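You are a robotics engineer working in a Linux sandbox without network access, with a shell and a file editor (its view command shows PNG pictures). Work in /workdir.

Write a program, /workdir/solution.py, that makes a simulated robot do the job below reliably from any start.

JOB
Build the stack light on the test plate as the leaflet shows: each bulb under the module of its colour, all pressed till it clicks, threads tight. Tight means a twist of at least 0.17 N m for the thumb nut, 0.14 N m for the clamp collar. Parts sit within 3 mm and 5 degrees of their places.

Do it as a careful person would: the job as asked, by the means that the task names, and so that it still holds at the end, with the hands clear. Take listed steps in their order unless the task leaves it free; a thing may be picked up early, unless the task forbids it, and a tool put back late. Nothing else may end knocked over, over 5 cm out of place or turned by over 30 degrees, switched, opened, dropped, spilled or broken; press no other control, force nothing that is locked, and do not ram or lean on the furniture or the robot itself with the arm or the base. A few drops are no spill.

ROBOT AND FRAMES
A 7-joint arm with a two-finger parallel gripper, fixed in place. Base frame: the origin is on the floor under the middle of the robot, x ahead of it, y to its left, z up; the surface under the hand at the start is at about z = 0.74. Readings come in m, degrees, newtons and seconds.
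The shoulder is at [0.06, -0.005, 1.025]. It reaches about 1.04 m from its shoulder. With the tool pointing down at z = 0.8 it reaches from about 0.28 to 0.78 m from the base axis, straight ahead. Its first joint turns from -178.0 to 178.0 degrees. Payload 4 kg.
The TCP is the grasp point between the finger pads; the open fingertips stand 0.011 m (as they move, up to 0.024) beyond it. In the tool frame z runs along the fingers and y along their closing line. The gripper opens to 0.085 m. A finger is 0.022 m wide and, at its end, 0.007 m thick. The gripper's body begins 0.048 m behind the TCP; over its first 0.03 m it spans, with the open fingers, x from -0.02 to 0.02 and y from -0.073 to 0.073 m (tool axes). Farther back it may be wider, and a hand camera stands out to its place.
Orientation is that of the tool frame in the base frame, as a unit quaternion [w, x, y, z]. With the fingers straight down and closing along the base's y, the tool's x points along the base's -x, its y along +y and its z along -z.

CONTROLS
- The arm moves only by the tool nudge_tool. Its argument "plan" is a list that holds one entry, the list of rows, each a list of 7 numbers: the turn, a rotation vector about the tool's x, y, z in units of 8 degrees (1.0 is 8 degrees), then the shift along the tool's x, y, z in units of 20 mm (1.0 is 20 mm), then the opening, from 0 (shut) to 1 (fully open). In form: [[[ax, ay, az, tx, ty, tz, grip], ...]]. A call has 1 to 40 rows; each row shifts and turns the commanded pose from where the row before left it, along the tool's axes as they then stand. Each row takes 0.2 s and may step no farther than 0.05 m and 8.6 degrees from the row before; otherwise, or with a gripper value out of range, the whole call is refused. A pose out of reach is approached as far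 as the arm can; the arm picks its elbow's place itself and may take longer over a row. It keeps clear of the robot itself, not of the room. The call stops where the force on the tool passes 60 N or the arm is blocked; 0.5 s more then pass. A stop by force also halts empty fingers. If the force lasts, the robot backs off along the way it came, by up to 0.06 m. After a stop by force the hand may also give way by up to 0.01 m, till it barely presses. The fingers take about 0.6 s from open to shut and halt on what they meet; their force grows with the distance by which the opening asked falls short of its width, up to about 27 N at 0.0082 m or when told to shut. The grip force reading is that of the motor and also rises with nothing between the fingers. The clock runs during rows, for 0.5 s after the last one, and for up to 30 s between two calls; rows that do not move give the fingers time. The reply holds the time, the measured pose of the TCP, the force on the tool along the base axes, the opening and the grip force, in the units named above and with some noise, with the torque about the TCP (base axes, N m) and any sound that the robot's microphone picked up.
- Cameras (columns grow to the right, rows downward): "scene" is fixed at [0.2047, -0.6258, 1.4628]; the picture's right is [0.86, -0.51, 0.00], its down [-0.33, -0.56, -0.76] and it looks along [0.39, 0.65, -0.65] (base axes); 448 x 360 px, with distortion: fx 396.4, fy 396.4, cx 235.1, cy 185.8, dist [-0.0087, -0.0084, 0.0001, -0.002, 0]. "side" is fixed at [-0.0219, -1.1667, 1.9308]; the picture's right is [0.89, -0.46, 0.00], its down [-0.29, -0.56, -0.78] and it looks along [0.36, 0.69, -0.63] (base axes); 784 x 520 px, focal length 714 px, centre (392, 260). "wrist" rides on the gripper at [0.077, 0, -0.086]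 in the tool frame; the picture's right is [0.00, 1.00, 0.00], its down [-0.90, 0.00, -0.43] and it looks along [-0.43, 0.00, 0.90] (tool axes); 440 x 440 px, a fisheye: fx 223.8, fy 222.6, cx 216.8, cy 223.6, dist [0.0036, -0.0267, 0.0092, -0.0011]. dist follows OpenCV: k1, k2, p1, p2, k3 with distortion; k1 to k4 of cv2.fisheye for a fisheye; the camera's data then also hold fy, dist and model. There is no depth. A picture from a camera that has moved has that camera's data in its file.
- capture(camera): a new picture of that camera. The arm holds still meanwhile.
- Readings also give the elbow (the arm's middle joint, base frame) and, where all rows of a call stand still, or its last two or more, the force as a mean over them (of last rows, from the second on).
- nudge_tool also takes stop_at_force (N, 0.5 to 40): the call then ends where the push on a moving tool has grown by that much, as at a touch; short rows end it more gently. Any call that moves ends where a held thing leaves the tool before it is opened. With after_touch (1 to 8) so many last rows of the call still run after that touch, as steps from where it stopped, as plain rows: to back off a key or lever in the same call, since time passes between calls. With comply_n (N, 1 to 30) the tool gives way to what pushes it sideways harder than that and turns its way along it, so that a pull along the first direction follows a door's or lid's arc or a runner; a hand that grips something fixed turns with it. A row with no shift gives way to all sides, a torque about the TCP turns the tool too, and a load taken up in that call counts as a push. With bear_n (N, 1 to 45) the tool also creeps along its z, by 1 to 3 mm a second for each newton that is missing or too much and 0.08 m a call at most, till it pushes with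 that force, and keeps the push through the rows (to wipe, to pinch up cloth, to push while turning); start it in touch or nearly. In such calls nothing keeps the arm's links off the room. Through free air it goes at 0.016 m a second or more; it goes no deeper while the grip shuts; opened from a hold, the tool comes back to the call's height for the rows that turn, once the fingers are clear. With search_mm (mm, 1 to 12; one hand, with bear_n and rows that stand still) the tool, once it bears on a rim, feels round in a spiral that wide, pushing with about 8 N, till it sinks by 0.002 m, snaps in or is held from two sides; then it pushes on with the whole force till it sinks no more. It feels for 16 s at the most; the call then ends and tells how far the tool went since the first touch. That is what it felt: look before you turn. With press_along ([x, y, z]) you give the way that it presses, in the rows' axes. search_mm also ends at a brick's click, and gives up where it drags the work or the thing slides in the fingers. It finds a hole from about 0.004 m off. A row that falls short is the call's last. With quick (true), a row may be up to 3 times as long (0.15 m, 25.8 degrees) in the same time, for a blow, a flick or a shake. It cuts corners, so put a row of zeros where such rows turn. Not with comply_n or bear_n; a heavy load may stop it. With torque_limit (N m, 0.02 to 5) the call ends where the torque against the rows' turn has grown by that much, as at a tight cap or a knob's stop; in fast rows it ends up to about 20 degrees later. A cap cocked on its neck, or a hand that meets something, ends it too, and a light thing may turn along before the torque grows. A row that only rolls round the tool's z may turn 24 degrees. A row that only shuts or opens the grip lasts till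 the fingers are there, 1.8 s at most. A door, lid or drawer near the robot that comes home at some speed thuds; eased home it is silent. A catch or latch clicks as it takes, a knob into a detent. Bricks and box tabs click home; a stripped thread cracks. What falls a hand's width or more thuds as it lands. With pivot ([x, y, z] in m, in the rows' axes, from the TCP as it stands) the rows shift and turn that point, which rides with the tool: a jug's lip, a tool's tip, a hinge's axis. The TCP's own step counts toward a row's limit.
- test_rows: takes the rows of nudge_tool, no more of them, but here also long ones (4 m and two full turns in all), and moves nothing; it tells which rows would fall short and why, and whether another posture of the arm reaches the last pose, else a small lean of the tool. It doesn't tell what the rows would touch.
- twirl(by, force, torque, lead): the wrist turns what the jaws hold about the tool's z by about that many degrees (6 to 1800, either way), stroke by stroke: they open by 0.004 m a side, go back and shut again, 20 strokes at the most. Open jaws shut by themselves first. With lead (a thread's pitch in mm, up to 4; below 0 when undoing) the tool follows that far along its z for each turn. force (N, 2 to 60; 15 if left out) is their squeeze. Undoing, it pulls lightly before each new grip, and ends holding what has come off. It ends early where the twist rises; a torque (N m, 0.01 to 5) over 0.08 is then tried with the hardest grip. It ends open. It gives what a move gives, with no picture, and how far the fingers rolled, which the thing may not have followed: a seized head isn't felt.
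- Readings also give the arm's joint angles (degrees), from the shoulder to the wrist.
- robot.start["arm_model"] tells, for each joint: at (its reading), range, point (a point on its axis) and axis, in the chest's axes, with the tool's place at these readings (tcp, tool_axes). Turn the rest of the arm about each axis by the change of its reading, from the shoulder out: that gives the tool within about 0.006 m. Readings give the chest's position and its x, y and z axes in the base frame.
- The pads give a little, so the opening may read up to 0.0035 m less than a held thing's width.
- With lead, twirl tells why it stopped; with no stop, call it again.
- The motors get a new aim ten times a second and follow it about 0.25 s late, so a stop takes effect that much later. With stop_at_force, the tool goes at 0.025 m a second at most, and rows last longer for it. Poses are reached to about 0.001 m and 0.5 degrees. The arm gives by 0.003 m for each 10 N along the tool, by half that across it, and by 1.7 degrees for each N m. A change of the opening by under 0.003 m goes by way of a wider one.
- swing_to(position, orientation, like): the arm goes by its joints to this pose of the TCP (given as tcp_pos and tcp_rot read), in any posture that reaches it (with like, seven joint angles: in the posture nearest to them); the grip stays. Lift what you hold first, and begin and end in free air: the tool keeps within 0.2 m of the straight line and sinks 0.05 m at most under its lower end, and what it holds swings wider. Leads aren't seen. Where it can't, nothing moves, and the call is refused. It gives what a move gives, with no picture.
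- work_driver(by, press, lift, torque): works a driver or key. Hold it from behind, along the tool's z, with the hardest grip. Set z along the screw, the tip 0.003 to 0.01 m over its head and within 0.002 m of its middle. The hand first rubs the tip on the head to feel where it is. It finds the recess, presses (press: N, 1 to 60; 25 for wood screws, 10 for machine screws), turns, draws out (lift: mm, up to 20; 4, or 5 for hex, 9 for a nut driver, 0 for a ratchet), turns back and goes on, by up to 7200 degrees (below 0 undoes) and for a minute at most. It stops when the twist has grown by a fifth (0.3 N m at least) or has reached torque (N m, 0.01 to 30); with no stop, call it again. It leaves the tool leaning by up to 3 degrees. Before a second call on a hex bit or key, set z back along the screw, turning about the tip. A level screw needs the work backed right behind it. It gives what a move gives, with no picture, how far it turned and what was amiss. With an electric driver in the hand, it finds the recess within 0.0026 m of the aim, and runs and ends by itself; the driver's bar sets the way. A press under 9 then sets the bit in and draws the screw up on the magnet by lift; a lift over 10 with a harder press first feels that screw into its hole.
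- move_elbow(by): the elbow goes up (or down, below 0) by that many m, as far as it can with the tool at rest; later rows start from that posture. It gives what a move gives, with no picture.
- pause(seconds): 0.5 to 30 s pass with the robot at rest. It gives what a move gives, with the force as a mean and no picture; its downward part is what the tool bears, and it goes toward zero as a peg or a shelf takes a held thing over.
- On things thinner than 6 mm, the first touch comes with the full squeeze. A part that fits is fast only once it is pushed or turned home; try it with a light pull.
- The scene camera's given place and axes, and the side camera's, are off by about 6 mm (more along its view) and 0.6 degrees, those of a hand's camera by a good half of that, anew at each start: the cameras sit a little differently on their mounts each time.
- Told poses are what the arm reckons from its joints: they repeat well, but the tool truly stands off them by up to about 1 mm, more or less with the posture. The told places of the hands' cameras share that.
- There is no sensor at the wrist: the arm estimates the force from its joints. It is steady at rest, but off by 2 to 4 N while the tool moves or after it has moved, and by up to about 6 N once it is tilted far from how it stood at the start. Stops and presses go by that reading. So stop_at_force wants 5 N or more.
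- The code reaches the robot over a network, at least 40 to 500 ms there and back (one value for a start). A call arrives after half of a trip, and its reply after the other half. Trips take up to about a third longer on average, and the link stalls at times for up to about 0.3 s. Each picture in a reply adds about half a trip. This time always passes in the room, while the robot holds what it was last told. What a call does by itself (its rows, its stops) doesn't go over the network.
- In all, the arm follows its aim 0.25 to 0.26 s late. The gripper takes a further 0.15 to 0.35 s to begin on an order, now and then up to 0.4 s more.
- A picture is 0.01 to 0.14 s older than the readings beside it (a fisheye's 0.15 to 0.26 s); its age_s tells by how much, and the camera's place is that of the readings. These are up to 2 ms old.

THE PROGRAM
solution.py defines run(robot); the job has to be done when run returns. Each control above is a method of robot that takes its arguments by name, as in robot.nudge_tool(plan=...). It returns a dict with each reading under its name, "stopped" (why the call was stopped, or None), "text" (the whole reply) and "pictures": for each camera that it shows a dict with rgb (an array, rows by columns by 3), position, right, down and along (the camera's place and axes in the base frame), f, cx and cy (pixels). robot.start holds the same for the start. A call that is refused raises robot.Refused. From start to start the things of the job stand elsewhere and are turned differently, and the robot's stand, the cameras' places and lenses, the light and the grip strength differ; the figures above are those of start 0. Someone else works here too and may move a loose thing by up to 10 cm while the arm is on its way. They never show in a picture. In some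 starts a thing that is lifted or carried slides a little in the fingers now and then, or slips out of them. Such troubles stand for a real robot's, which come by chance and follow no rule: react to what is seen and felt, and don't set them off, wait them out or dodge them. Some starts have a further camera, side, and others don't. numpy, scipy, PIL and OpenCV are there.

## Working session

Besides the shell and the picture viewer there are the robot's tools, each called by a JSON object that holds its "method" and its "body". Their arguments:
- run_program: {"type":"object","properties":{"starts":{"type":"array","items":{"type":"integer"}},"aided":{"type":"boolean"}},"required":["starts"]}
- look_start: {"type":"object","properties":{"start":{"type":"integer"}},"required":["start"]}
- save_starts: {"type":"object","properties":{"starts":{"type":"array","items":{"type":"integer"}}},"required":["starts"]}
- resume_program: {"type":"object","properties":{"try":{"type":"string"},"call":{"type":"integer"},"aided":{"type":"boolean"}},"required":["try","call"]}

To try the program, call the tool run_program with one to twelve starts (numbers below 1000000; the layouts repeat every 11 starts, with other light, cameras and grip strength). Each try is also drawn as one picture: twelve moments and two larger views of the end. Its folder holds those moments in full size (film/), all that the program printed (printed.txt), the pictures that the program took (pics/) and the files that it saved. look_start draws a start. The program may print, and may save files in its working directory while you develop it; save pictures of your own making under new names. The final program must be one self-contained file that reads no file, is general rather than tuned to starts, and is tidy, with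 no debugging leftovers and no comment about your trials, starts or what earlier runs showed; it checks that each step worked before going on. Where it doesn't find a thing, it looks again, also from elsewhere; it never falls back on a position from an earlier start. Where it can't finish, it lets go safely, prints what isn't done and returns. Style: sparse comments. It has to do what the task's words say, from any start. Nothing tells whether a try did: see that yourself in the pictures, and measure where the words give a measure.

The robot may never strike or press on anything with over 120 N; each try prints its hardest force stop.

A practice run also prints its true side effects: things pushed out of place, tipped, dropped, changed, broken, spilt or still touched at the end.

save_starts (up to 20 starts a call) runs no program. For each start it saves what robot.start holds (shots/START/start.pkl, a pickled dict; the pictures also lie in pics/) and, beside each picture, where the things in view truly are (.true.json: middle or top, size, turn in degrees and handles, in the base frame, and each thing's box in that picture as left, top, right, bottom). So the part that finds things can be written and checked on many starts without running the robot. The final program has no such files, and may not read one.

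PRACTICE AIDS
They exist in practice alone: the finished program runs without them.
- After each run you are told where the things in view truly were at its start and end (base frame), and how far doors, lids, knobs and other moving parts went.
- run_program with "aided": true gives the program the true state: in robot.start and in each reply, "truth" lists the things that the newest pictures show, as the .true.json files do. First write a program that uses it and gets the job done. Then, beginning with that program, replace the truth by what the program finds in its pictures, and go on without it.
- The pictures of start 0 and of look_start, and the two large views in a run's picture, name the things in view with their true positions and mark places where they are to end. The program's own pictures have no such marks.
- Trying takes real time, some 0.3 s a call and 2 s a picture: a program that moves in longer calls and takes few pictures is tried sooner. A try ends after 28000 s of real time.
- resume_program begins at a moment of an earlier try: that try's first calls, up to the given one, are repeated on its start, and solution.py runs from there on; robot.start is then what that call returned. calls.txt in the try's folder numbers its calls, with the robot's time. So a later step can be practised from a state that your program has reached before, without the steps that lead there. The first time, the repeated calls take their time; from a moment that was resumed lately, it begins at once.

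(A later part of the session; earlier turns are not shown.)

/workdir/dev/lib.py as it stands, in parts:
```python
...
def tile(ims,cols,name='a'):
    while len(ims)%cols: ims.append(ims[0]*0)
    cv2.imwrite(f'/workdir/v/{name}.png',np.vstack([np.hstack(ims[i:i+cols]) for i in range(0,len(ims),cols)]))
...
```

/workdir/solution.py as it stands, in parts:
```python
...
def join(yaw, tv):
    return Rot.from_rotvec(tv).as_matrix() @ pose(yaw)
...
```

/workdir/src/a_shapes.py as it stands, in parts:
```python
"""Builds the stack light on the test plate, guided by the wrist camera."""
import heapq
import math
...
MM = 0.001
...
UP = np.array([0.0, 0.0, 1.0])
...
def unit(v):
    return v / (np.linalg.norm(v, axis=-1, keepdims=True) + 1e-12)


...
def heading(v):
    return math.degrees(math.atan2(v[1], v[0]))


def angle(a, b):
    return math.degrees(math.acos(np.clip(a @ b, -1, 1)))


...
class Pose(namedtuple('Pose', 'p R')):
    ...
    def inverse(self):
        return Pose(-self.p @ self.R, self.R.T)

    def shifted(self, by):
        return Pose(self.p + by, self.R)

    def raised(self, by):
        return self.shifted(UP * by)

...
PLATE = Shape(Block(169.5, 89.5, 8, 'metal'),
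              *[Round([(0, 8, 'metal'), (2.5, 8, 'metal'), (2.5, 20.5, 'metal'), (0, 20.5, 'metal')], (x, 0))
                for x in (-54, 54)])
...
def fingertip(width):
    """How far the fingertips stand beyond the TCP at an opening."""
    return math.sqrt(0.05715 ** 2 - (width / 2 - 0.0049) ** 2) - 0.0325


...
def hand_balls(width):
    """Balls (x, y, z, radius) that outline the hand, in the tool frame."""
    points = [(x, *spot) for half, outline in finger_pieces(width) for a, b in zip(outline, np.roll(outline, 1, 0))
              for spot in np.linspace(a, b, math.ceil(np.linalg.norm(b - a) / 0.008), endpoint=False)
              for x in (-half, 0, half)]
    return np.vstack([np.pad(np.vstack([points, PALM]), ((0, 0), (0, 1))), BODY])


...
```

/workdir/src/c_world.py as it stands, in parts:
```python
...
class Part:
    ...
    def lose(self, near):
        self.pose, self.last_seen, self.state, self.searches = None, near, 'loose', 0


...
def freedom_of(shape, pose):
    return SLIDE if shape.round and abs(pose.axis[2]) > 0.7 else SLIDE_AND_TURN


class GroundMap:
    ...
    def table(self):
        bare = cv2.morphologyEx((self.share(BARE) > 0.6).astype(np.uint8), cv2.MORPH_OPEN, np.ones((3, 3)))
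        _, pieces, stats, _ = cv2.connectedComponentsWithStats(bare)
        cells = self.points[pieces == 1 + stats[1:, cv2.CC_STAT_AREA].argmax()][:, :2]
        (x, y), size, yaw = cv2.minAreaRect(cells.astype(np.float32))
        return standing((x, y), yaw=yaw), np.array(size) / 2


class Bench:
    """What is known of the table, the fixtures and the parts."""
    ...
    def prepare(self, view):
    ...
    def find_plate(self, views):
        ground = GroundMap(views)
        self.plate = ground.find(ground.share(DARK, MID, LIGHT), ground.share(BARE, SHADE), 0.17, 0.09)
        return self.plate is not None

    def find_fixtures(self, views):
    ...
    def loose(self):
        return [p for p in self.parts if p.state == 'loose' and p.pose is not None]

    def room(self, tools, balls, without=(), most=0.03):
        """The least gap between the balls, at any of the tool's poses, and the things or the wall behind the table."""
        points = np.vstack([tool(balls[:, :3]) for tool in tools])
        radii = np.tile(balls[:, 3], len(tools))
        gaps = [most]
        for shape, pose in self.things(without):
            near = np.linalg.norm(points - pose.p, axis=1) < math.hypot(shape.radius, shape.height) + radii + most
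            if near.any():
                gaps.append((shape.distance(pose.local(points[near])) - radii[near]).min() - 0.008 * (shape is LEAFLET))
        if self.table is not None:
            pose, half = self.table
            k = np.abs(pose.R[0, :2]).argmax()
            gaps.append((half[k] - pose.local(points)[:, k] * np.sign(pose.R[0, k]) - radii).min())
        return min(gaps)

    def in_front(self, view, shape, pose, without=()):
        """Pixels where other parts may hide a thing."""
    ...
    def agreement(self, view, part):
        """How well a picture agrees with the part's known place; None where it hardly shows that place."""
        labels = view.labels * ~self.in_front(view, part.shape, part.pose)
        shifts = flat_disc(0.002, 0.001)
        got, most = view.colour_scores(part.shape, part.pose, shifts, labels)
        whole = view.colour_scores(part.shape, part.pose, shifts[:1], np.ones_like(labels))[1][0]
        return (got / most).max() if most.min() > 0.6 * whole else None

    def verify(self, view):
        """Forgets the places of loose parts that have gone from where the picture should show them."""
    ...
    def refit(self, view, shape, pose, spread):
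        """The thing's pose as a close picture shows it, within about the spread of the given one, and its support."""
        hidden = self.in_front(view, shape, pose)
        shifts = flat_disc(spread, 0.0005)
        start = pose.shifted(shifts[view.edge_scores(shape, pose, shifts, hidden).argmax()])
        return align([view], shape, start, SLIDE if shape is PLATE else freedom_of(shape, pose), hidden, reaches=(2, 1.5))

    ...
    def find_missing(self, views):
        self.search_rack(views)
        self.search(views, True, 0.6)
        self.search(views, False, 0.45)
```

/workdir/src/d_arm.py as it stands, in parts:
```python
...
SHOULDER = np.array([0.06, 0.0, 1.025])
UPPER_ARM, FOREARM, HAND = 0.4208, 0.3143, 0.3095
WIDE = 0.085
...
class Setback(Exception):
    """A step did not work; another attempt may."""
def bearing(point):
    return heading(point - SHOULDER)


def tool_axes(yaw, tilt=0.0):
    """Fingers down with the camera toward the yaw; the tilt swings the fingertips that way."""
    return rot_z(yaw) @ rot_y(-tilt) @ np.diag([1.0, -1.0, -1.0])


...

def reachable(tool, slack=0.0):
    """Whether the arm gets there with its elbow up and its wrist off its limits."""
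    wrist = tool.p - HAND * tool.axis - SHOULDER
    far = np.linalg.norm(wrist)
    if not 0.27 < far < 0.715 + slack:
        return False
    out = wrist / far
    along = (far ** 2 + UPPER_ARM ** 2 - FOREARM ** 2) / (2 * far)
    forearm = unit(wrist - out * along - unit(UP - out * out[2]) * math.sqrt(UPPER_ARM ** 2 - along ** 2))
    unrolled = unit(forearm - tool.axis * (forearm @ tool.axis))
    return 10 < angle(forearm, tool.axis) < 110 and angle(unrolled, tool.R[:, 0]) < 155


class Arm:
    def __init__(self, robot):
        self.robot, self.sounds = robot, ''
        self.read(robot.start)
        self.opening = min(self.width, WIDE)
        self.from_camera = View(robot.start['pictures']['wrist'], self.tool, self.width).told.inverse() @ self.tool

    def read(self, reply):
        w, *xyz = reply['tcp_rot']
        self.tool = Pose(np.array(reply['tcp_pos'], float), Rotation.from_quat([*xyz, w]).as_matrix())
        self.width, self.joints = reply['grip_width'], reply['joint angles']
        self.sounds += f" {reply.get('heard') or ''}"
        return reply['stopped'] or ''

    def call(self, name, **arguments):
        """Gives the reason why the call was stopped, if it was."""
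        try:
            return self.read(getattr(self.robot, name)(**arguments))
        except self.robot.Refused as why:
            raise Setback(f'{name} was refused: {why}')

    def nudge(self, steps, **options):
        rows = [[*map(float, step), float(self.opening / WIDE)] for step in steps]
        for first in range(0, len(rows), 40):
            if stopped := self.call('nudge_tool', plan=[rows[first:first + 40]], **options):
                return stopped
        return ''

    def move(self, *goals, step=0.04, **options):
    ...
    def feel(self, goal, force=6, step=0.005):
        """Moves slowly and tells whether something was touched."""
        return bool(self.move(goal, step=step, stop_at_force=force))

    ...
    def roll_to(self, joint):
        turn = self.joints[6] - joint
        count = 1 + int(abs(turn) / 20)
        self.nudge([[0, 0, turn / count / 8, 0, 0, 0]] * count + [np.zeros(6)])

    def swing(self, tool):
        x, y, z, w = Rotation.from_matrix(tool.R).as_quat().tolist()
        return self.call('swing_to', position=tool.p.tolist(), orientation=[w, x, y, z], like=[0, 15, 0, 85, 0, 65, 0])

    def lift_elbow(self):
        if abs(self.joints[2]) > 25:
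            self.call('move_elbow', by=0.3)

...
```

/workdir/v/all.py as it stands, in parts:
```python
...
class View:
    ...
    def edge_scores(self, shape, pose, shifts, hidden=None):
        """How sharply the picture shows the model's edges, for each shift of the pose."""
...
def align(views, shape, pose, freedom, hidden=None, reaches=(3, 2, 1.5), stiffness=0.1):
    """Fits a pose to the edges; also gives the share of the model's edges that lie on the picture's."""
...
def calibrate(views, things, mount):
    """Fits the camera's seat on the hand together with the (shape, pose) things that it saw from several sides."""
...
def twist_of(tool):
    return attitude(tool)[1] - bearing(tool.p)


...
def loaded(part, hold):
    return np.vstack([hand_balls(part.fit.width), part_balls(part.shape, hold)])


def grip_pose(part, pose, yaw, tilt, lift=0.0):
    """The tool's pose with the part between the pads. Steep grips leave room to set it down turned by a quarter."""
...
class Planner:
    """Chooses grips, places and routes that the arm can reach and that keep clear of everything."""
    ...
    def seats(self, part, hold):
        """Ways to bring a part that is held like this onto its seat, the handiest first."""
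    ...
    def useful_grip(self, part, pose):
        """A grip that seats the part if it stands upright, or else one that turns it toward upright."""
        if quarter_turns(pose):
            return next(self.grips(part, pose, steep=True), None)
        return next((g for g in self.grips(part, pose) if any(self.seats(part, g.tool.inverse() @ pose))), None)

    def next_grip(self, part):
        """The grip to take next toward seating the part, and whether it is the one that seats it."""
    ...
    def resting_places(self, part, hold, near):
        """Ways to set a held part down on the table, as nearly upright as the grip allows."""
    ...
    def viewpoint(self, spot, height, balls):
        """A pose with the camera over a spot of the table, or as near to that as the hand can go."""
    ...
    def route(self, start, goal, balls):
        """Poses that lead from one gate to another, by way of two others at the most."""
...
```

```bash
cd /workdir && python3 - <<'E'
s=open('src/d_arm.py').read()
i=s.index("def reachable("); j=s.index("class Arm:")
s=s[:i]+'''def forearm(tool):
    """The elbow and the wrist for a pose of the tool, with the elbow up."""
    wrist = tool.p - HAND * tool.axis
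    far, out = np.linalg.norm(wrist - SHOULDER), unit(wrist - SHOULDER)
    along = min((far ** 2 + UPPER_ARM ** 2 - FOREARM ** 2) / (2 * far), UPPER_ARM)
    return SHOULDER + out * along + unit(UP - out * out[2]) * math.sqrt(UPPER_ARM ** 2 - along ** 2), wrist


def reachable(tool, slack=0.0):
    """Whether the arm gets there with its joints well off their limits."""
    elbow, wrist = forearm(tool)
    way = unit(wrist - elbow)
    unrolled = unit(way - tool.axis * (way @ tool.axis))
    return (0.27 < np.linalg.norm(wrist - SHOULDER) < 0.715 + slack and 10 < angle(way, tool.axis) < 110
            and angle(unrolled, tool.R[:, 0]) < 155)


'''+s[j:]
open('src/d_arm.py','w').write(s)
c=open('src/c_world.py').read()
c=c.replace('''        """The least gap between the balls, at any of the tool's poses, and the things or the wall behind the table."""
        points = np.vstack([tool(balls[:, :3]) for tool in tools])
        radii = np.tile(balls[:, 3], len(tools))
''','''        """The least gap from the balls and the forearm, at any of the poses, to the things or the wall behind the table."""
        points = np.vstack([np.vstack([tool(balls[:, :3]), np.linspace(*forearm(tool), 9)]) for tool in tools])
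        radii = np.tile(np.append(balls[:, 3], [0.055] * 9), len(tools))
''')
open('src/c_world.py','w').write(c)
E
cat > src/f_job.py <<'E'


# ---------------------------------------------------------------- the job

class Stuck(Exception):
    """The job cannot be finished."""


class Builder:
    def __init__(self, robot):
        self.arm, self.bench = Arm(robot), Bench()
        self.plan = Planner(self.bench)
        self.held = self.hold = self.hold_support = None
        self.doubts = []

    # -- moving and looking

    def balls(self, *openings):
        if self.held:
            return loaded(self.held, self.hold)
        return np.vstack([hand_balls(opening) for opening in {self.arm.opening, *openings}])

    def look(self):
        view = self.arm.look()
        if self.held:
            self.held.pose = self.arm.tool @ self.hold
        return self.bench.prepare(view)

    def check_grip(self):
        part = self.held
        if part and self.arm.width < part.fit.width - 0.005:
            self.held = None
            part.lose(self.arm.tool.p)
            self.arm.call('pause', seconds=1.5)
            raise Setback(f'the {part.name} slipped out of the fingers')

    def rise(self, *openings):
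        """Goes straight up until the hand is free to travel."""
        here = self.arm.tool
        gate = self.plan.gate(here, self.balls(*openings)) or here.raised(0.06)
        if gate.p[2] > here.p[2] + 0.002:
            stopped = self.arm.move(gate, step=0.02)
            self.check_grip()
            if stopped:
                raise Setback(f'the way up was blocked: {stopped}')

    def travel(self, goal, opening=None):
        self.rise(*[] if opening is None else [opening])
        if opening is not None:
            self.arm.opening = opening
        self.arm.lift_elbow()
        stopped = self.arm.move(*self.plan.route(self.arm.tool, goal, self.balls()))
        self.check_grip()
        if stopped or np.linalg.norm(self.arm.tool.p - goal.p) > 0.006:
            raise Setback(f'the hand did not arrive: {stopped}')

    # -- finding things

    def views_over(self, spots, height):
        views = []
        for spot in spots:
            if tool := self.plan.viewpoint(spot, height, hand_balls(WIDE)):
                try:
                    self.travel(tool, WIDE)
                    views.append(self.look())
                except Setback as why:
                    print(why)
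        return views

    def views_of_table(self, height=0.29, width=0.27):
        spots = [(-0.13, -width), (0.1, -width), (0.1, 0), (0.1, width), (-0.13, width), (-0.13, 0)]
        return self.views_over(self.bench.plate.p[:2] + spots, height)

    def survey(self):
        """Finds the plate, the fixtures and the parts, and how the camera sits on the hand."""
        bench, views = self.bench, []
        for y in (0.0, 0.2, -0.2):
            self.arm.swing(Pose(np.array([0.45, y, 1.08]), tool_axes(0, 15)))
            self.arm.grip(WIDE)
            views.append(self.look())
            if bench.find_plate(views):
                break
        else:
            raise Stuck('the test plate was not found')
        views += self.views_of_table()
        bench.find_plate(views)
        for twist in (0, -75, -140, 75, 140):
            axes = tool_axes(bearing(bench.plate.p) + twist)
            self.travel(Pose(bench.plate.p + UP * 0.1 - axes[:, 0] * 0.03, axes))
            views.append(self.look())
        bench.mount, (bench.plate,), _ = calibrate(views, [(PLATE, bench.plate)], bench.mount)
        bench.find_fixtures([bench.prepare(view) for view in views])
        bench.find_missing(views)
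        found = bench.loose()
        bench.mount, (bench.plate, *poses), mad = calibrate(views, [(PLATE, bench.plate)] + [(p.shape, p.pose) for p in found], bench.mount)
        for part, pose in zip(found, poses):
            part.pose = pose
        LOG('survey', len(found), 'mount', (bench.mount / MM).round(1), 'plate', bench.plate.p.round(4), round(heading(bench.plate.R[:, 0]), 2), round(mad, 3))

    def locate(self, wanted):
        """Looks for every part whose place is not known: first where it was, then all over the table."""
        while lost := [p for p in self.bench.parts if p.pose is None and p.searches < (5 if p is wanted else 2)]:
            part = min(lost, key=lambda p: p.searches)
            if part.searches == 0:
                views = self.views_over(part.last_seen[:2] + [(-0.06, -0.07), (-0.06, 0.07), (0.03, 0)], 0.24)
                part.searches = 1
            else:
                views = self.views_of_table(*[(0.29, 0.27), (0.22, 0.2), (0.25, 0.34), (0.33, 0.14)][part.searches - 1])
                for other in lost:
                    other.searches += 1
            for view in views:
                self.bench.verify(view)
            self.bench.find_missing(views)
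        if wanted.pose is None:
            raise Stuck(f'the {wanted.name} was not found')

    # -- picking up and setting down

    def sight(self, part, spread):
        """Takes a close look at a part that is about to be gripped; gives how far it is from where it was thought to be."""
        view, before = self.look(), part.middle
        if gone := self.bench.verify(view):
            raise Setback(f'the {gone[0].name} has been moved')
        pose, support = self.bench.refit(view, part.shape, part.pose, spread)
        LOG('  sight', part.name, ((pose.p - part.pose.p) / MM).round(1), round(support, 2), self.bench.agreement(view, part))
        if support < 0.2:
            part.lose(before)
            raise Setback(f'the {part.name} is not as it was seen before')
        part.pose = pose
        return part.middle - before

    def fit_hold(self, view, hold):
        """The held part's pose in the hand as a picture shows it, level shifts and the foot's turn only."""
        shape, tool = self.held.shape, self.arm.tool
        pose, support = align([view], shape, tool @ hold, freedom_of(shape, tool @ hold), stiffness=0.3)
        return tool.inverse() @ pose, support

    def pick(self, grip):
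        part, arm = grip.part, self.arm
        self.travel(grip.gate, grip.opening)
        goal = grip.tool.shifted(self.sight(part, 0.004))
        if arm.feel(goal):
            part.lose(part.middle)
            raise Setback(f'the fingers met something on their way to the {part.name}')
        goal = goal.shifted(self.sight(part, 0.001))
        if np.linalg.norm(goal.p - arm.tool.p) > 0.0008:
            arm.feel(goal)
        arm.grip(0)
        if abs(arm.width - part.fit.width) > 0.004:
            arm.grip(grip.opening)
            part.lose(part.middle)
            raise Setback(f'the grip on the {part.name} failed')
        self.held, self.hold, part.state = part, arm.tool.inverse() @ part.pose, 'held'
        view = self.look()
        self.hold, self.hold_support = self.fit_hold(view, self.hold)
        LOG('  hold', (self.hold(UP * part.fit.waist) / MM).round(1), round(self.hold_support, 2), arm.width)

    def has_slid(self, view):
        """Follows small shifts of the held part; tells whether it has shifted too far for that."""
        hold, support = self.fit_hold(view, self.hold)
        LOG('  in hand', ((hold.p - self.hold.p) / MM).round(2), round(support, 2), self.arm.width)
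        if np.linalg.norm(hold.p - self.hold.p) > 0.0012 or support < 0.6 * self.hold_support:
            return True
        self.hold = hold
        self.held.pose = self.arm.tool @ hold
        return False

    def let_go(self, opening, state):
        part, self.held = self.held, None
        part.pose, part.state = self.arm.tool @ self.hold, state
        self.arm.grip(opening)

    def put_down(self, to_regrip):
        """Sets the held part on a free place of the table; if it is to be gripped anew, on one that suits that."""
        part, arm = self.held, self.arm
        places = list(itertools.islice(self.plan.resting_places(part, self.hold, arm.tool.p), 150))
        if not places:
            raise Stuck(f'there is no free place for the {part.name}')
        place = next((s for s in places if to_regrip and self.plan.useful_grip(part, s.tool @ self.hold)), places[0])
        self.travel(place.gate)
        touched = arm.feel(place.tool.raised(0.006)) or arm.feel(place.tool.raised(-0.008), step=0.002)
        self.check_grip()
        LOG('  put down', touched, ((arm.tool.p - place.tool.p) / MM).round(1))
        self.let_go(place.opening, 'loose')
        part.pose = place.tool @ self.hold
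        if not touched:
            part.lose(part.middle)

    def fetch(self, part):
        """Ends with the part in the hand, gripped so that it can be seated."""
        for _ in range(8):
            self.locate(part)
            grip, fit_to_seat = self.plan.next_grip(part)
            LOG('grip', grip.part.name, fit_to_seat, round(twist_of(grip.tool)), round(math.degrees(math.asin(grip.tool.R[2, 0]))))
            self.pick(grip)
            if fit_to_seat:
                return
            self.put_down(grip.part is part)
        raise Setback(f'the {part.name} could not be gripped the right way')

    # -- assembling

    def sight_host(self, view, part):
        """Measures anew where the thing that is to carry the part stands."""
        shape, before = (part.host.shape, part.host.pose) if part.host else (PLATE, self.bench.plate)
        pose, support = self.bench.refit(view, shape, before, 0.002)
        LOG('  host', ((pose.p - before.p) / MM).round(2), round(support, 2))
        if support > 0.25 and part.host:
            part.host.pose = pose
        elif support > 0.25:
            self.bench.plate = pose

    def gap(self, part):
        return (self.arm.tool @ self.hold).p[2] - self.bench.seat(part).p[2]

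    def insert(self, part):
        """Lowers the held part until it bears on its seat; gives the way in which the hand then stands."""
        arm, fit = self.arm, part.fit
        for attempt in range(3):
            way = next(self.plan.seats(part, self.hold), None)
            if way is None:
                raise Setback(f'the {part.name} cannot be seated with this grip')
            self.travel(way.gate)
            view = self.look()
            if self.has_slid(view):
                raise Setback(f'the {part.name} slid in the fingers')
            self.sight_host(view, part)
            goal = min((s.tool for s in self.plan.seats(part, self.hold)), key=lambda t: angle(t.R[:, 0], way.tool.R[:, 0]), default=way.tool)
            arm.sounds = ''
            for height in sorted({fit.entry + 0.006, fit.close + 0.006, fit.close + 0.004, fit.close + 0.002})[::-1]:
                if arm.feel(goal.raised(height)):
                    break
            else:
                LOG('  aim', ((arm.tool.p - goal.p) / MM).round(2))
                arm.feel(goal.raised(-0.008), step=0.003)
            self.check_grip()
            LOG('  gap', round(self.gap(part) / MM, 1), ((arm.tool.p - goal.p) / MM).round(2), arm.sounds.strip())
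            if self.gap(part) > 0.002 and 'snap' not in arm.sounds:
                down = (-UP @ arm.tool.R).tolist()
                arm.nudge(np.zeros((4, 6)), bear_n=9, search_mm=3, press_along=down)
                arm.nudge(np.zeros((4, 6)), bear_n=1, press_along=down)
                LOG('  searched', round(self.gap(part) / MM, 1), ((arm.tool.p - goal.p) / MM).round(2), arm.sounds.strip())
                if self.gap(part) > 0.002:
                    arm.feel(arm.tool.raised(-self.gap(part) - 0.008), step=0.003)
                    LOG('  gap', round(self.gap(part) / MM, 1), arm.sounds.strip())
                self.check_grip()
            if self.gap(part) < 0.002:
                return way
            arm.move(arm.tool.raised(way.gate.p[2] - arm.tool.p[2]), step=0.01)
        raise Setback(f'the {part.name} does not go onto its seat')

    def seen_gap(self, part):
        """How far above its seat a picture shows the part; None where it does not show it there."""
        view, seat = self.look(), self.bench.seat(part)
        part.pose = seat
        hidden = self.bench.in_front(view, part.shape, seat)
        rises = np.arange(-0.009, 0.012, 0.0004)[:, None] * UP
        start = seat.shifted(rises[view.edge_scores(part.shape, seat, rises, hidden).argmax()])
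        part.pose, support = align([view], part.shape, start, np.eye(6)[2:3], hidden, reaches=(2, 1.5))
        gap, part.pose = part.pose.p[2] - seat.p[2], part.pose
        LOG('  seen gap', round(gap / MM, 2), round(support, 2))
        return gap if support > 0.2 else None

    def press(self, part, force):
        """Presses on the part's top with the shut fingers."""
        top = self.bench.seat(part)(UP * part.shape.height)
        for tilt in (0, 10, 20):
            axes = tool_axes(bearing(top), tilt)
            tool = Pose(top - axes[:, 2] * fingertip(0), axes)
            if gate := self.plan.gate(tool, hand_balls(0)):
                self.travel(gate, 0)
                self.arm.feel(tool.raised(-0.015), force, 0.003)
                LOG('  pressed', force, round((self.arm.tool.p[2] - tool.p[2]) / MM, 1), self.arm.sounds.strip())
                self.rise()
                return

    def click_home(self, part, way):
        arm = self.arm
        if part.kind != 'foot' and 'snap' not in arm.sounds:
            arm.feel(arm.tool.raised(-0.008), 12, 0.002)
            LOG('  pushed', round(self.gap(part) / MM, 1), arm.sounds.strip())
        self.let_go(way.opening, 'seated')
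        self.rise()
        for force in (15, 30, None):
            gap = self.seen_gap(part)
            if gap is None:
                part.lose(part.middle)
                raise Setback(f'the {part.name} is not on its seat')
            if gap < 0.0015 and (part.kind == 'foot' or arm.sounds.rfind('snap') > arm.sounds.rfind('pop')):
                break
            if force:
                self.press(part, force)
        else:
            self.doubts.append(f'the {part.name} did not click home')
        part.pose = self.bench.seat(part)

    def screw_home(self, part, way):
        arm, thread, roll = self.arm, part.thread, self.arm.joints[6]
        self.held, part.state = None, 'seated'
        for _ in range(8):
            stopped = arm.call('twirl', by=1800, lead=thread.pitch, torque=thread.torque)
            LOG('  twirl', stopped, round((arm.tool @ self.hold).p[2] / MM - 740, 1), arm.width, arm.sounds.strip())
            arm.opening = part.fit.width + 0.009
            arm.roll_to(roll)
            gap = self.seen_gap(part)
            if gap is None:
                part.lose(part.middle)
                raise Setback(f'the {part.name} is not on its thread')
            if 'torque asked for' in stopped:
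                break
            arm.feel(grip_pose(part, part.pose, heading(way.tool.R[:, 0]), 0))
        else:
            self.doubts.append(f'the {part.name} did not get tight')
        self.rise()

    def recover(self):
        """Frees the hand after a setback."""
        for _ in range(3):
            try:
                if self.held:
                    self.rise()
                    self.put_down(True)
                self.rise()
                return
            except Setback as why:
                print(why)
        raise Stuck('the hand cannot get free')

    def mount(self, part):
        for _ in range(8):
            try:
                self.fetch(part)
                way = self.insert(part)
                return self.screw_home(part, way) if part.thread else self.click_home(part, way)
            except Setback as why:
                print(f'{why}; trying again')
                self.recover()
        raise Stuck(f'the {part.name} could not be fitted')

    def build(self):
        self.survey()
        for part in self.bench.parts:
            MARK(self, part)
            self.mount(part)

    def withdraw(self):
        """Lets go of whatever is held, low over the table, and takes the hand away."""
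        try:
            self.recover()
            spot = self.bench.plate.p - [0.18, 0, 0]
            self.views_over([spot], 0.42)
        except (Stuck, Setback) as why:
            print(why)


def run(robot):
    builder = Builder(robot)
    try:
        builder.build()
    except (Stuck, Setback) as why:
        print(f'stopped: {why}')
    if builder.bench.plate is not None:
        builder.withdraw()
    left = builder.doubts + [f'the {p.name} is not fitted' for p in builder.bench.parts if p.state != 'seated']
    print('not done: ' + '; '.join(left) if left else 'the stack light is built')
E
sed -i 's/^import heapq$/import heapq\nimport itertools/' src/a_shapes.py
cat > src/z_dbg.py <<'E'


import pickle, time, traceback
np.set_printoptions(suppress=True, linewidth=200)
DEBUG = {'log': [], 'lines': [], 't0': time.time(), 'states': {}}


def LOG(*a):
    last = next((r['time_s'] for w, r in DEBUG['log'][::-1] if 'time_s' in r), 0)
    DEBUG['lines'].append(f"[{len(DEBUG['log']) - 1} {last:.0f}s {time.time() - DEBUG['t0']:.0f}r] " + ' '.join(map(str, a)))


def plain(builder):
    b = builder.bench
    T = lambda x: None if x is None else tuple(x)
    return dict(plate=T(b.plate), rack=T(b.rack), leaflet=T(b.leaflet), table=b.table and (T(b.table[0]), b.table[1]), tint=b.tint, mount=b.mount,
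                parts=[(T(p.pose), p.state) for p in b.parts], opening=builder.arm.opening)


def MARK(builder, part):
    LOG('=====', part.name)
    DEBUG['states'][len(DEBUG['log']) - 1] = plain(builder)


class Spy:
    def __init__(self, robot):
        self._r, self.start, self.Refused = robot, robot.start, robot.Refused
        DEBUG['log'].append(('start', robot.start))

    def __getattr__(self, name):
        def f(**kw):
            r = getattr(self._r, name)(**kw)
            DEBUG['log'].append((name + ' ' + str({k: (len(v[0]) if k == 'plan' else v) for k, v in kw.items()}), r))
            return r
        return f


_run, _print = run, print


def print(*a):
    LOG('PRINT', *a)
    _print(*a)


def run(robot):
    try:
        _run(Spy(robot))
    except Exception:
        print(traceback.format_exc())
    _print('real %.0f calls %d' % (time.time() - DEBUG['t0'], len(DEBUG['log'])))
    open('dbg.txt', 'w').write('\n'.join(DEBUG['lines']) + '\n')
    pickle.dump(DEBUG['log'], open('log.pkl', 'wb'))
    pickle.dump(DEBUG['states'], open('states.pkl', 'wb'))
E
cat >> dev/lib.py <<'E'
print=_print
def LOG(*a): print(*a)
E
cat src/*.py > solution.py && python3 -c "import solution" && python3 dev/t9.py 006_start1 007_start6 && wc solution.py
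```

```text
006_start1 foot[tw0 t0>tw-33 t0 r11 0.1s] nut[tw0 t0>tw3 t0 r11 0.1s] nut[tw0 t0>tw-7 t0 r11 0.1s] pole[tw0 t0>tw-7 t0 r11 0.1s] collar[tw0 t0>tw7 t0 r11 0.1s] housing[tw0 t0>tw-4 t0 r31 0.1s] MOVE amber bulb[tw0 t0>tw0 t0 r21 0.5s] MOVE blue bulb[tw2 t0>tw-90 t-0 r11 0.0s] MOVE blue bulb[tw-89 t-40>tw46 t50 r11 0.0s] blue bulb[tw0 t0>tw1 t-0 r11 0.0s] blue module[tw0 t0>tw5 t0 r12 0.1s] green bulb[tw0 t0>tw7 t0 r22 0.2s] green module[tw0 t0>tw7 t0 r12 0.1s] amber bulb[tw0 t0>tw2 t0 r32 0.2s] amber module[tw0 t0>tw-2 t0 r22 0.2s] red bulb[tw0 t8>tw7 t8 r32 0.3s] red module[tw0 t0>tw1 t0 r22 0.2s] buzzer[tw0 t15>tw-4 t15 r22 0.3s] cap[tw0 t0>tw-1 t-0 r33 0.4s]
007_start6 foot[tw0 t15>tw60 t15 r11 0.0s] nut[tw0 t0>tw4 t0 r11 0.1s] nut[tw30 t0>tw4 t0 r11 0.1s] pole[tw0 t0>tw-7 t-0 r11 0.1s] collar[tw0 t0>tw-4 t-0 r21 0.1s] housing[tw0 t0>tw2 t-0 r21 0.1s] blue bulb[tw0 t0>tw0 t-0 r22 0.1s] blue module[tw0 t0>tw0 t-0 r22 0.1s] green bulb[tw0 t0>tw1 t-0 r22 0.6s] green module[tw0 t15>tw-5 t15 r12 0.2s] amber bulb[tw0 t0>tw-6 t0 r22 0.2s] amber module[tw0 t0>tw-2 t0 r23 0.3s] red bulb[tw0 t0>tw2 t0 r32 0.4s] red module[tw0 t0>tw-6 t0 r22 0.3s] buzzer[tw0 t0>tw-6 t0 r33 0.4s] cap[tw-15 t-20>tw59 t-20 r33 1.2s]
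 1559  8483 72511 solution.py
```

{"method": "run_program", "body": {"starts": [0,1,4], "aided": true}}

```text
start 0: the program ran to its end; ended at 1529 s after 752 calls; force stops 0; side effects: none; picture: runs/008_start0/film.png
truly, at the start (base frame, m): tower foot middle [0.705, -0.152, 0.756], turned -178.0 degrees; thumb nut middle [0.408, -0.264, 0.747], turned 65.0 degrees; thumb nut middle [0.676, -0.063, 0.747], turned 4.0 degrees; tower pole middle [0.598, -0.28, 0.781], turned -90.0 degrees; clamp collar middle [0.361, -0.119, 0.747], turned -130.0 degrees; terminal housing middle [0.41, 0.116, 0.761], turned -143.0 degrees; led bulb middle [0.486, 0.068, 0.755], turned 5.0 degrees; light module middle [0.521, 0.225, 0.761], turned -83.0 degrees; led bulb middle [0.719, -0.305, 0.755], turned 50.0 degrees; light module middle [0.688, 0.379, 0.761], turned 61.0 degrees; led bulb middle [0.507, -0.063, 0.755], turned -126.0 degrees; light module middle [0.726, 0.288, 0.761], turned 160.0 degrees; led bulb middle [0.433, -0.195, 0.755], turned 63.0 degrees; light module middle [0.504, 0.358, 0.761], turned -150.0 degrees; buzzer middle [0.655, 0.09, 0.756], turned 78.0 degrees; top cap middle [0.76, 0.206, 0.749], turned 167.0 degrees
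truly, at the end (base frame, m): tower foot middle [0.558, 0.07, 0.764], turned -90.0 degrees; thumb nut middle [0.558, 0.124, 0.764], turned -76.0 degrees; thumb nut middle [0.558, 0.016, 0.761], turned 1.0 degrees; tower pole middle [0.598, -0.28, 0.781], turned -90.0 degrees; clamp collar middle [0.361, -0.119, 0.747], turned -130.0 degrees; terminal housing middle [0.41, 0.116, 0.761], turned -143.0 degrees; led bulb middle [0.486, 0.068, 0.755], turned 5.0 degrees; light module middle [0.521, 0.225, 0.761], turned -83.0 degrees; led bulb middle [0.719, -0.305, 0.755], turned 50.0 degrees; light module middle [0.688, 0.379, 0.761], turned 61.0 degrees; led bulb middle [0.507, -0.063, 0.755], turned -126.0 degrees; light module middle [0.726, 0.288, 0.761], turned 160.0 degrees; led bulb middle [0.433, -0.195, 0.755], turned 63.0 degrees; light module middle [0.504, 0.358, 0.761], turned -150.0 degrees; buzzer middle [0.684, 0.093, 0.756], turned 84.0 degrees; top cap middle [0.661, 0.218, 0.749], turned 155.0 degrees
the nut is not on its thread; trying again
the nut could not be gripped the right way; trying again
the nut could not be gripped the right way; trying again
the nut could not be gripped the right way; trying again
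the nut could not be gripped the right way; trying again
the nut could not be gripped the right way; trying again
the buzzer is not as it was seen before; trying again
the nut could not be gripped the right way; trying again
stopped: the nut could not be fitted
not done: the nut is not fitted; the pole is not fitted; the collar is not fitted; the housing is not fitted; the blue bulb is not fitted; the blue module is not fitted; the green bulb is not fitted; the green module is not fitted; the amber bulb is not fitted; the amber module is not fitted; the red bulb is not fitted; the red module is not fitted; the buzzer is not fitted; the cap is not fitted
real 1519 calls 753

start 1: the program ran to its end; ended at 920 s after 275 calls; force stops 0; side effects: none; picture: runs/008_start1/film.png
truly, at the start (base frame, m): tower foot middle [0.684, -0.121, 0.756], turned 98.0 degrees; thumb nut middle [0.55, -0.019, 0.747], turned 63.0 degrees; thumb nut middle [0.44, 0.07, 0.747], turned -96.0 degrees; tower pole middle [0.598, -0.23, 0.781], turned -90.0 degrees; clamp collar middle [0.525, -0.206, 0.747], turned -8.0 degrees; terminal housing middle [0.525, 0.38, 0.761], turned 84.0 degrees; led bulb middle [0.668, -0.011, 0.747], turned 90.0 degrees; light module middle [0.423, 0.407, 0.761], turned -61.0 degrees; led bulb middle [0.371, -0.138, 0.755], turned -142.0 degrees; light module middle [0.684, 0.235, 0.761], turned -118.0 degrees; led bulb middle [0.671, 0.009, 0.755], turned -144.0 degrees; light module middle [0.442, -0.023, 0.761], turned 138.0 degrees; led bulb middle [0.75, 0.07, 0.755], turned 56.0 degrees; light module middle [0.454, 0.221, 0.761], turned 100.0 degrees; buzzer middle [0.766, 0.321, 0.756], turned 24.0 degrees;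 top cap middle [0.666, 0.142, 0.749], turned -178.0 degrees
truly, at the end (base frame, m): tower foot middle [0.558, 0.12, 0.764], turned 90.0 degrees; thumb nut middle [0.558, 0.174, 0.761], turned 60.0 degrees; thumb nut middle [0.558, 0.066, 0.761], turned 33.0 degrees; tower pole middle [0.558, 0.12, 0.791], turned -60.0 degrees; clamp collar middle [0.558, 0.12, 0.778], turned -26.0 degrees; terminal housing middle [0.558, 0.12, 0.835], turned 54.0 degrees; led bulb middle [0.558, 0.12, 0.862], turned 73.0 degrees; light module middle [0.423, 0.407, 0.761], turned -61.0 degrees; led bulb middle [0.371, -0.138, 0.755], turned -142.0 degrees; light module middle [0.684, 0.235, 0.761], turned -118.0 degrees; led bulb middle [0.688, -0.083, 0.755], turned -152.0 degrees; light module middle [0.442, -0.023, 0.761], turned 138.0 degrees; led bulb middle [0.75, 0.07, 0.755], turned 56.0 degrees; light module middle [0.454, 0.221, 0.761], turned 100.0 degrees; buzzer middle [0.766, 0.321, 0.756], turned 24.0 degrees; top cap middle [0.666, 0.142, 0.749], turned -178.0 degrees
the blue bulb is not on its seat; trying again
stopped: the blue bulb was not found
not done: the blue bulb is not fitted; the blue module is not fitted; the green bulb is not fitted; the green module is not fitted; the amber bulb is not fitted; the amber module is not fitted; the red bulb is not fitted; the red module is not fitted; the buzzer is not fitted; the cap is not fitted
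real 1013 calls 276

start 4: the program ran to its end; ended at 755 s after 249 calls; force stops 0; side effects: none; picture: runs/008_start4/film.png
truly, at the start (base frame, m): tower foot middle [0.377, 0.05, 0.756], turned -96.0 degrees; thumb nut middle [0.601, 0.202, 0.747], turned 60.0 degrees; thumb nut middle [0.465, -0.079, 0.747], turned -1.0 degrees; tower pole middle [0.598, -0.33, 0.781], turned -90.0 degrees; clamp collar middle [0.454, -0.243, 0.747], turned 112.0 degrees; terminal housing middle [0.837, 0.315, 0.761], turned -147.0 degrees; led bulb middle [0.446, -0.337, 0.755], turned -173.0 degrees; light module middle [0.543, 0.295, 0.761], turned 59.0 degrees; led bulb middle [0.377, -0.13, 0.755], turned 12.0 degrees; light module middle [0.342, 0.235, 0.761], turned 174.0 degrees; led bulb middle [0.544, -0.262, 0.755], turned -45.0 degrees; light module middle [0.459, 0.17, 0.761], turned -126.0 degrees; led bulb middle [0.617, -0.377, 0.755], turned 107.0 degrees; light module middle [0.67, 0.212, 0.761], turned 44.0 degrees; buzzer middle [0.679, 0.042, 0.756], turned 176.0 degrees; top cap middle [0.748, 0.303, 0.749], turned -86.0 degrees
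truly, at the end (base frame, m): tower foot middle [0.559, 0.02, 0.764], turned -90.0 degrees; thumb nut middle [0.558, 0.074, 0.761], turned 33.0 degrees; thumb nut middle [0.558, -0.034, 0.761], turned -9.0 degrees; tower pole middle [0.559, 0.02, 0.791], turned -59.0 degrees; clamp collar middle [0.559, 0.02, 0.778], turned 145.0 degrees; terminal housing middle [0.559, 0.02, 0.835], turned -147.0 degrees; led bulb middle [0.559, 0.02, 0.862], turned -128.0 degrees; light module middle [0.543, 0.295, 0.761], turned 59.0 degrees; led bulb middle [0.377, -0.13, 0.755], turned 12.0 degrees; light module middle [0.342, 0.235, 0.761], turned 174.0 degrees; led bulb middle [0.544, -0.262, 0.755], turned -45.0 degrees; light module middle [0.459, 0.17, 0.761], turned -126.0 degrees; led bulb middle [0.617, -0.377, 0.755], turned 107.0 degrees; light module middle [0.67, 0.212, 0.761], turned 44.0 degrees; buzzer middle [0.679, 0.042, 0.756], turned 176.0 degrees; top cap middle [0.748, 0.303, 0.749], turned -86.0 degrees
the blue bulb is not on its seat; trying again
stopped: the blue bulb was not found
not done: the blue bulb is not fitted; the blue module is not fitted; the green bulb is not fitted; the green module is not fitted; the amber bulb is not fitted; the amber module is not fitted; the red bulb is not fitted; the red module is not fitted; the buzzer is not fitted; the cap is not fitted
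real 831 calls 250
```

```bash
cd /workdir && cut -c1-200 runs/008_start1/dbg.txt | tail -n +17
```

```text
[27 55s 96r] survey 16 mount [-2.   1.9 -2.3  2.1  3.1 -5.3] plate [0.5582 0.1207 0.74  ] 89.8 0.261
[27 55s 96r] ===== foot
[27 55s 96r] grip foot True 0 0
[30 84s 113r]   sight foot [-0.5 -0.4  0. ] 0.59 0.9727292589455988
[32 88s 119r]   sight foot [-0.3 -0.2  0. ] 0.56 0.9782792705016566
[34 90s 124r]   hold [-0.3  0.3 15.6] 0.63 0.0276
[38 97s 137r]   in hand [-0.03 -0.01 -0.  ] 0.56 0.0276
[38 97s 137r]   host [ 0.33 -1.41  0.  ] 0.49
[41 103s 146r]   aim [ 0.33 -0.19 14.7 ]
[42 105s 150r]   gap 0.2 [0.03 0.11 0.2 ] 
[45 108s 158r]   seen gap 0.59 0.43
[45 108s 158r] ===== nut
[45 108s 158r] grip nut True 0 0
[48 113s 165r]   sight nut [0.5 0.1 0. ] 0.72 0.9832071970850695
[50 117s 171r]   sight nut [-0.5 -0.6  0. ] 0.84 0.9465529748352465
[53 121s 177r]   hold [-0.6  0.1 19.2] 0.84 0.0232
[56 125s 188r]   in hand [ 0.16 -0.08  0.  ] 0.76 0.0232
[56 125s 188r]   host [-0.05 -0.16  0.  ] 0.67
[59 132s 196r]   aim [-0.44  0.5   2.4 ]
[60 133s 198r]   gap 1.3 [-0.04  0.8   1.3 ] 
[61 195s 273r]   twirl  18.6 0.0352 
[63 198s 278r]   seen gap 0.49 0.4
[65 264s 357r]   twirl  18.0 0.0352 
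[67 267s 362r]   seen gap -1.97 0.32
[69 313s 416r]   twirl the twist at the wrist rose to the torque asked for 15.1 0.0352 
[71 316s 421r]   seen gap -5.47 0.28
[72 318s 422r] ===== nut
[72 318s 422r] grip nut True 0 0
[74 320s 425r]   sight nut [-0.4 -0.1  0. ] 0.67 0.9872343852890308
[76 324s 430r]   sight nut [-0.5 -0.5  0. ] 0.72 0.9544136841887817
[79 328s 434r]   hold [-0.8  0.  19.3] 0.69 0.024
[82 333s 441r]   in hand [0.05 0.23 0.  ] 0.65 0.024
[82 333s 441r]   host [0.24 2.04 0.  ] 0.44
[85 339s 447r]   aim [-0.37  0.22  2.9 ]
[86 341s 449r]   gap 0.1 [ 0.03 -0.78  0.1 ] 
[87 404s 506r]   twirl  18.0 0.0352 
[89 406s 510r]   seen gap -0.6 0.31
[91 472s 564r]   twirl  15.2 0.0367 
[93 475s 567r]   seen gap -3.46 0.35
[95 508s 600r]   twirl the twist at the wrist rose to the torque asked for 14.9 0.0367 
[97 511s 603r]   seen gap -3.93 0.44
[98 513s 604r] ===== pole
[98 513s 605r] grip pole True 0 0
[100 517s 608r]   sight pole [-2.2  0.7  0. ] 0.58 0.9564019775869473
[102 520s 611r]   sight pole [ 0.7 -0.8  0. ] 0.53 0.6995111681891659
[105 524s 615r]   hold [-0.6  0.2 34.1] 0.38 0.018
[108 529s 622r]   in hand [ 0.95 -0.34  0.  ] 0.5 0.018
[108 529s 622r]   host [-0.57  0.83  0.  ] 0.54
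[111 535s 626r]   aim [ 0.02 -0.28 26.91]
[112 538s 629r]   gap 0.0 [0.42 0.02 0.01] snap
[115 541s 634r]   seen gap -0.19 0.66
[115 541s 634r] ===== collar
[115 541s 634r] grip collar True 0 0
[117 545s 637r]   sight collar [-0.5 -0.   0. ] 0.66 0.9497647845829977
[119 549s 640r]   sight collar [ 0.1 -0.2  0. ] 0.61 0.9748779925814206
[122 553s 645r]   hold [-0.2  0.3 18.7] 0.69 0.0367
[125 559s 653r]   in hand [ 0.19 -0.14  0.  ] 0.8 0.0367
[125 559s 653r]   host [-0.55 -0.65  0.  ] 0.0
[129 566s 660r]   aim [-0.19  0.92 31.3 ]
[130 568s 663r]   gap 28.7 [ 0.41  0.42 28.7 ] 
[132 589s 696r]   searched 1.2 [-0.09 -1.08  1.2 ] 
[133 656s 759r]   twirl  31.9 0.0552 
[135 659s 763r]   seen gap -2.87 0.46
[137 680s 781r]   twirl the twist at the wrist rose to the torque asked for 31.4 0.0548 
[139 683s 784r]   seen gap -3.29 0.39
[140 685s 785r] ===== housing
[140 685s 785r] grip housing True 0 0
[143 691s 789r]   sight housing [-0.1 -1.   0. ] 0.61 0.778758855628948
[145 695s 792r]   sight housing [ 0.6 -0.1  0. ] 0.56 0.6545365246065844
[147 698s 796r]   hold [-0.2  0.2 18.1] 0.59 0.0484
[150 703s 802r]   in hand [ 0.04 -0.    0.  ] 0.6 0.0484
[150 703s 802r]   host [-2.  0.  0.] 0.0
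[153 709s 809r]   aim [ 0.27 -0.02 14.8 ]
[154 711s 812r]   gap 0.3 [ 0.27 -0.42  0.3 ] snap
[157 714s 816r]   seen gap 0.22 0.63
[157 714s 816r] ===== blue bulb
[157 714s 816r] grip amber bulb False 0 0
[160 719s 821r]   sight amber bulb [-0.2 -0.3  0. ] 0.54 0.9522561894942897
[162 723s 824r]   sight amber bulb [ 0.3 -0.   0. ] 0.63 0.8695866411142769
[165 726s 827r]   hold [ 0.   0.2 25.4] 0.49 0.0149
[169 737s 836r]   put down True [ 0.4 -0.1 -0.1]
[170 739s 837r] grip blue bulb False -1 0
[173 742s 840r]   sight blue bulb [-0.1 -1.2  0. ] 0.66 0.9514388125840383
[175 746s 844r]   sight blue bulb [ 0.  -0.6  0. ] 0.45 0.970058434261647
[177 748s 847r]   hold [-0.5  0.4 18.4] 0.45 0.0149
[181 761s 857r]   put down True [-0.1  0.1 -0.7]
[182 763s 858r] grip blue bulb False -90 -40
[185 767s 861r]   sight blue bulb [1.8 0.6 0. ] 0.72 0.8996480290180513
[187 771s 869r]   sight blue bulb [-1.2  3.2  0. ] 0.67 None
[190 775s 872r]   hold [ 5.5  0.2 21.7] 0.23 0.0149
[194 788s 883r]   put down True [ 0.2  0.1 -2.9]
[195 790s 884r] grip blue bulb True 0 0
[199 799s 889r]   sight blue bulb [-1.2  1.2  0. ] 0.61 0.8624476833565524
[201 802s 892r]   sight blue bulb [ 0.9 -0.2  0. ] 0.53 0.8828048745453089
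[204 806s 896r]   hold [ 0.9  0.7 20.8] 0.43 0.0149
[208 813s 902r]   in hand [ 0.11 -0.13  0.01] 0.49 0.0149
[208 813s 902r]   host [-0.29 -0.51  0.  ] 0.44
[211 818s 906r]   aim [ 0.25  0.12 10.8 ]
[212 820s 908r]   gap 0.1 [ 0.05 -0.38  0.1 ] snap
[215 824s 911r]   seen gap -9.0 0.0
[215 824s 911r] PRINT the blue bulb is not on its seat; trying again
[245 870s 963r] blue bulb [0.9043 0.124  0.7474] [ 0.8 -0.6  0. ] 80 0.78 0.29
[259 895s 989r] blue bulb [0.8293 0.1378 0.7474] [ 0. -1.  0.] 75 0.89 0.3
[259 895s 989r] blue bulb [0.8331 0.1373 0.7474] [-0.8 -0.6  0. ] 66 0.89 0.22
[259 895s 989r] blue bulb [0.856  0.1338 0.7474] [ 1. -0.  0.] 65 0.48 0.3
[273 916s 1009r] PRINT stopped: the blue bulb was not found
[275 920s 1013r] PRINT not done: the blue bulb is not fitted; the blue module is not fitted; the green bulb is not fitted; the green module is not fitted; the amber bulb is not fitted; the amber modul
```

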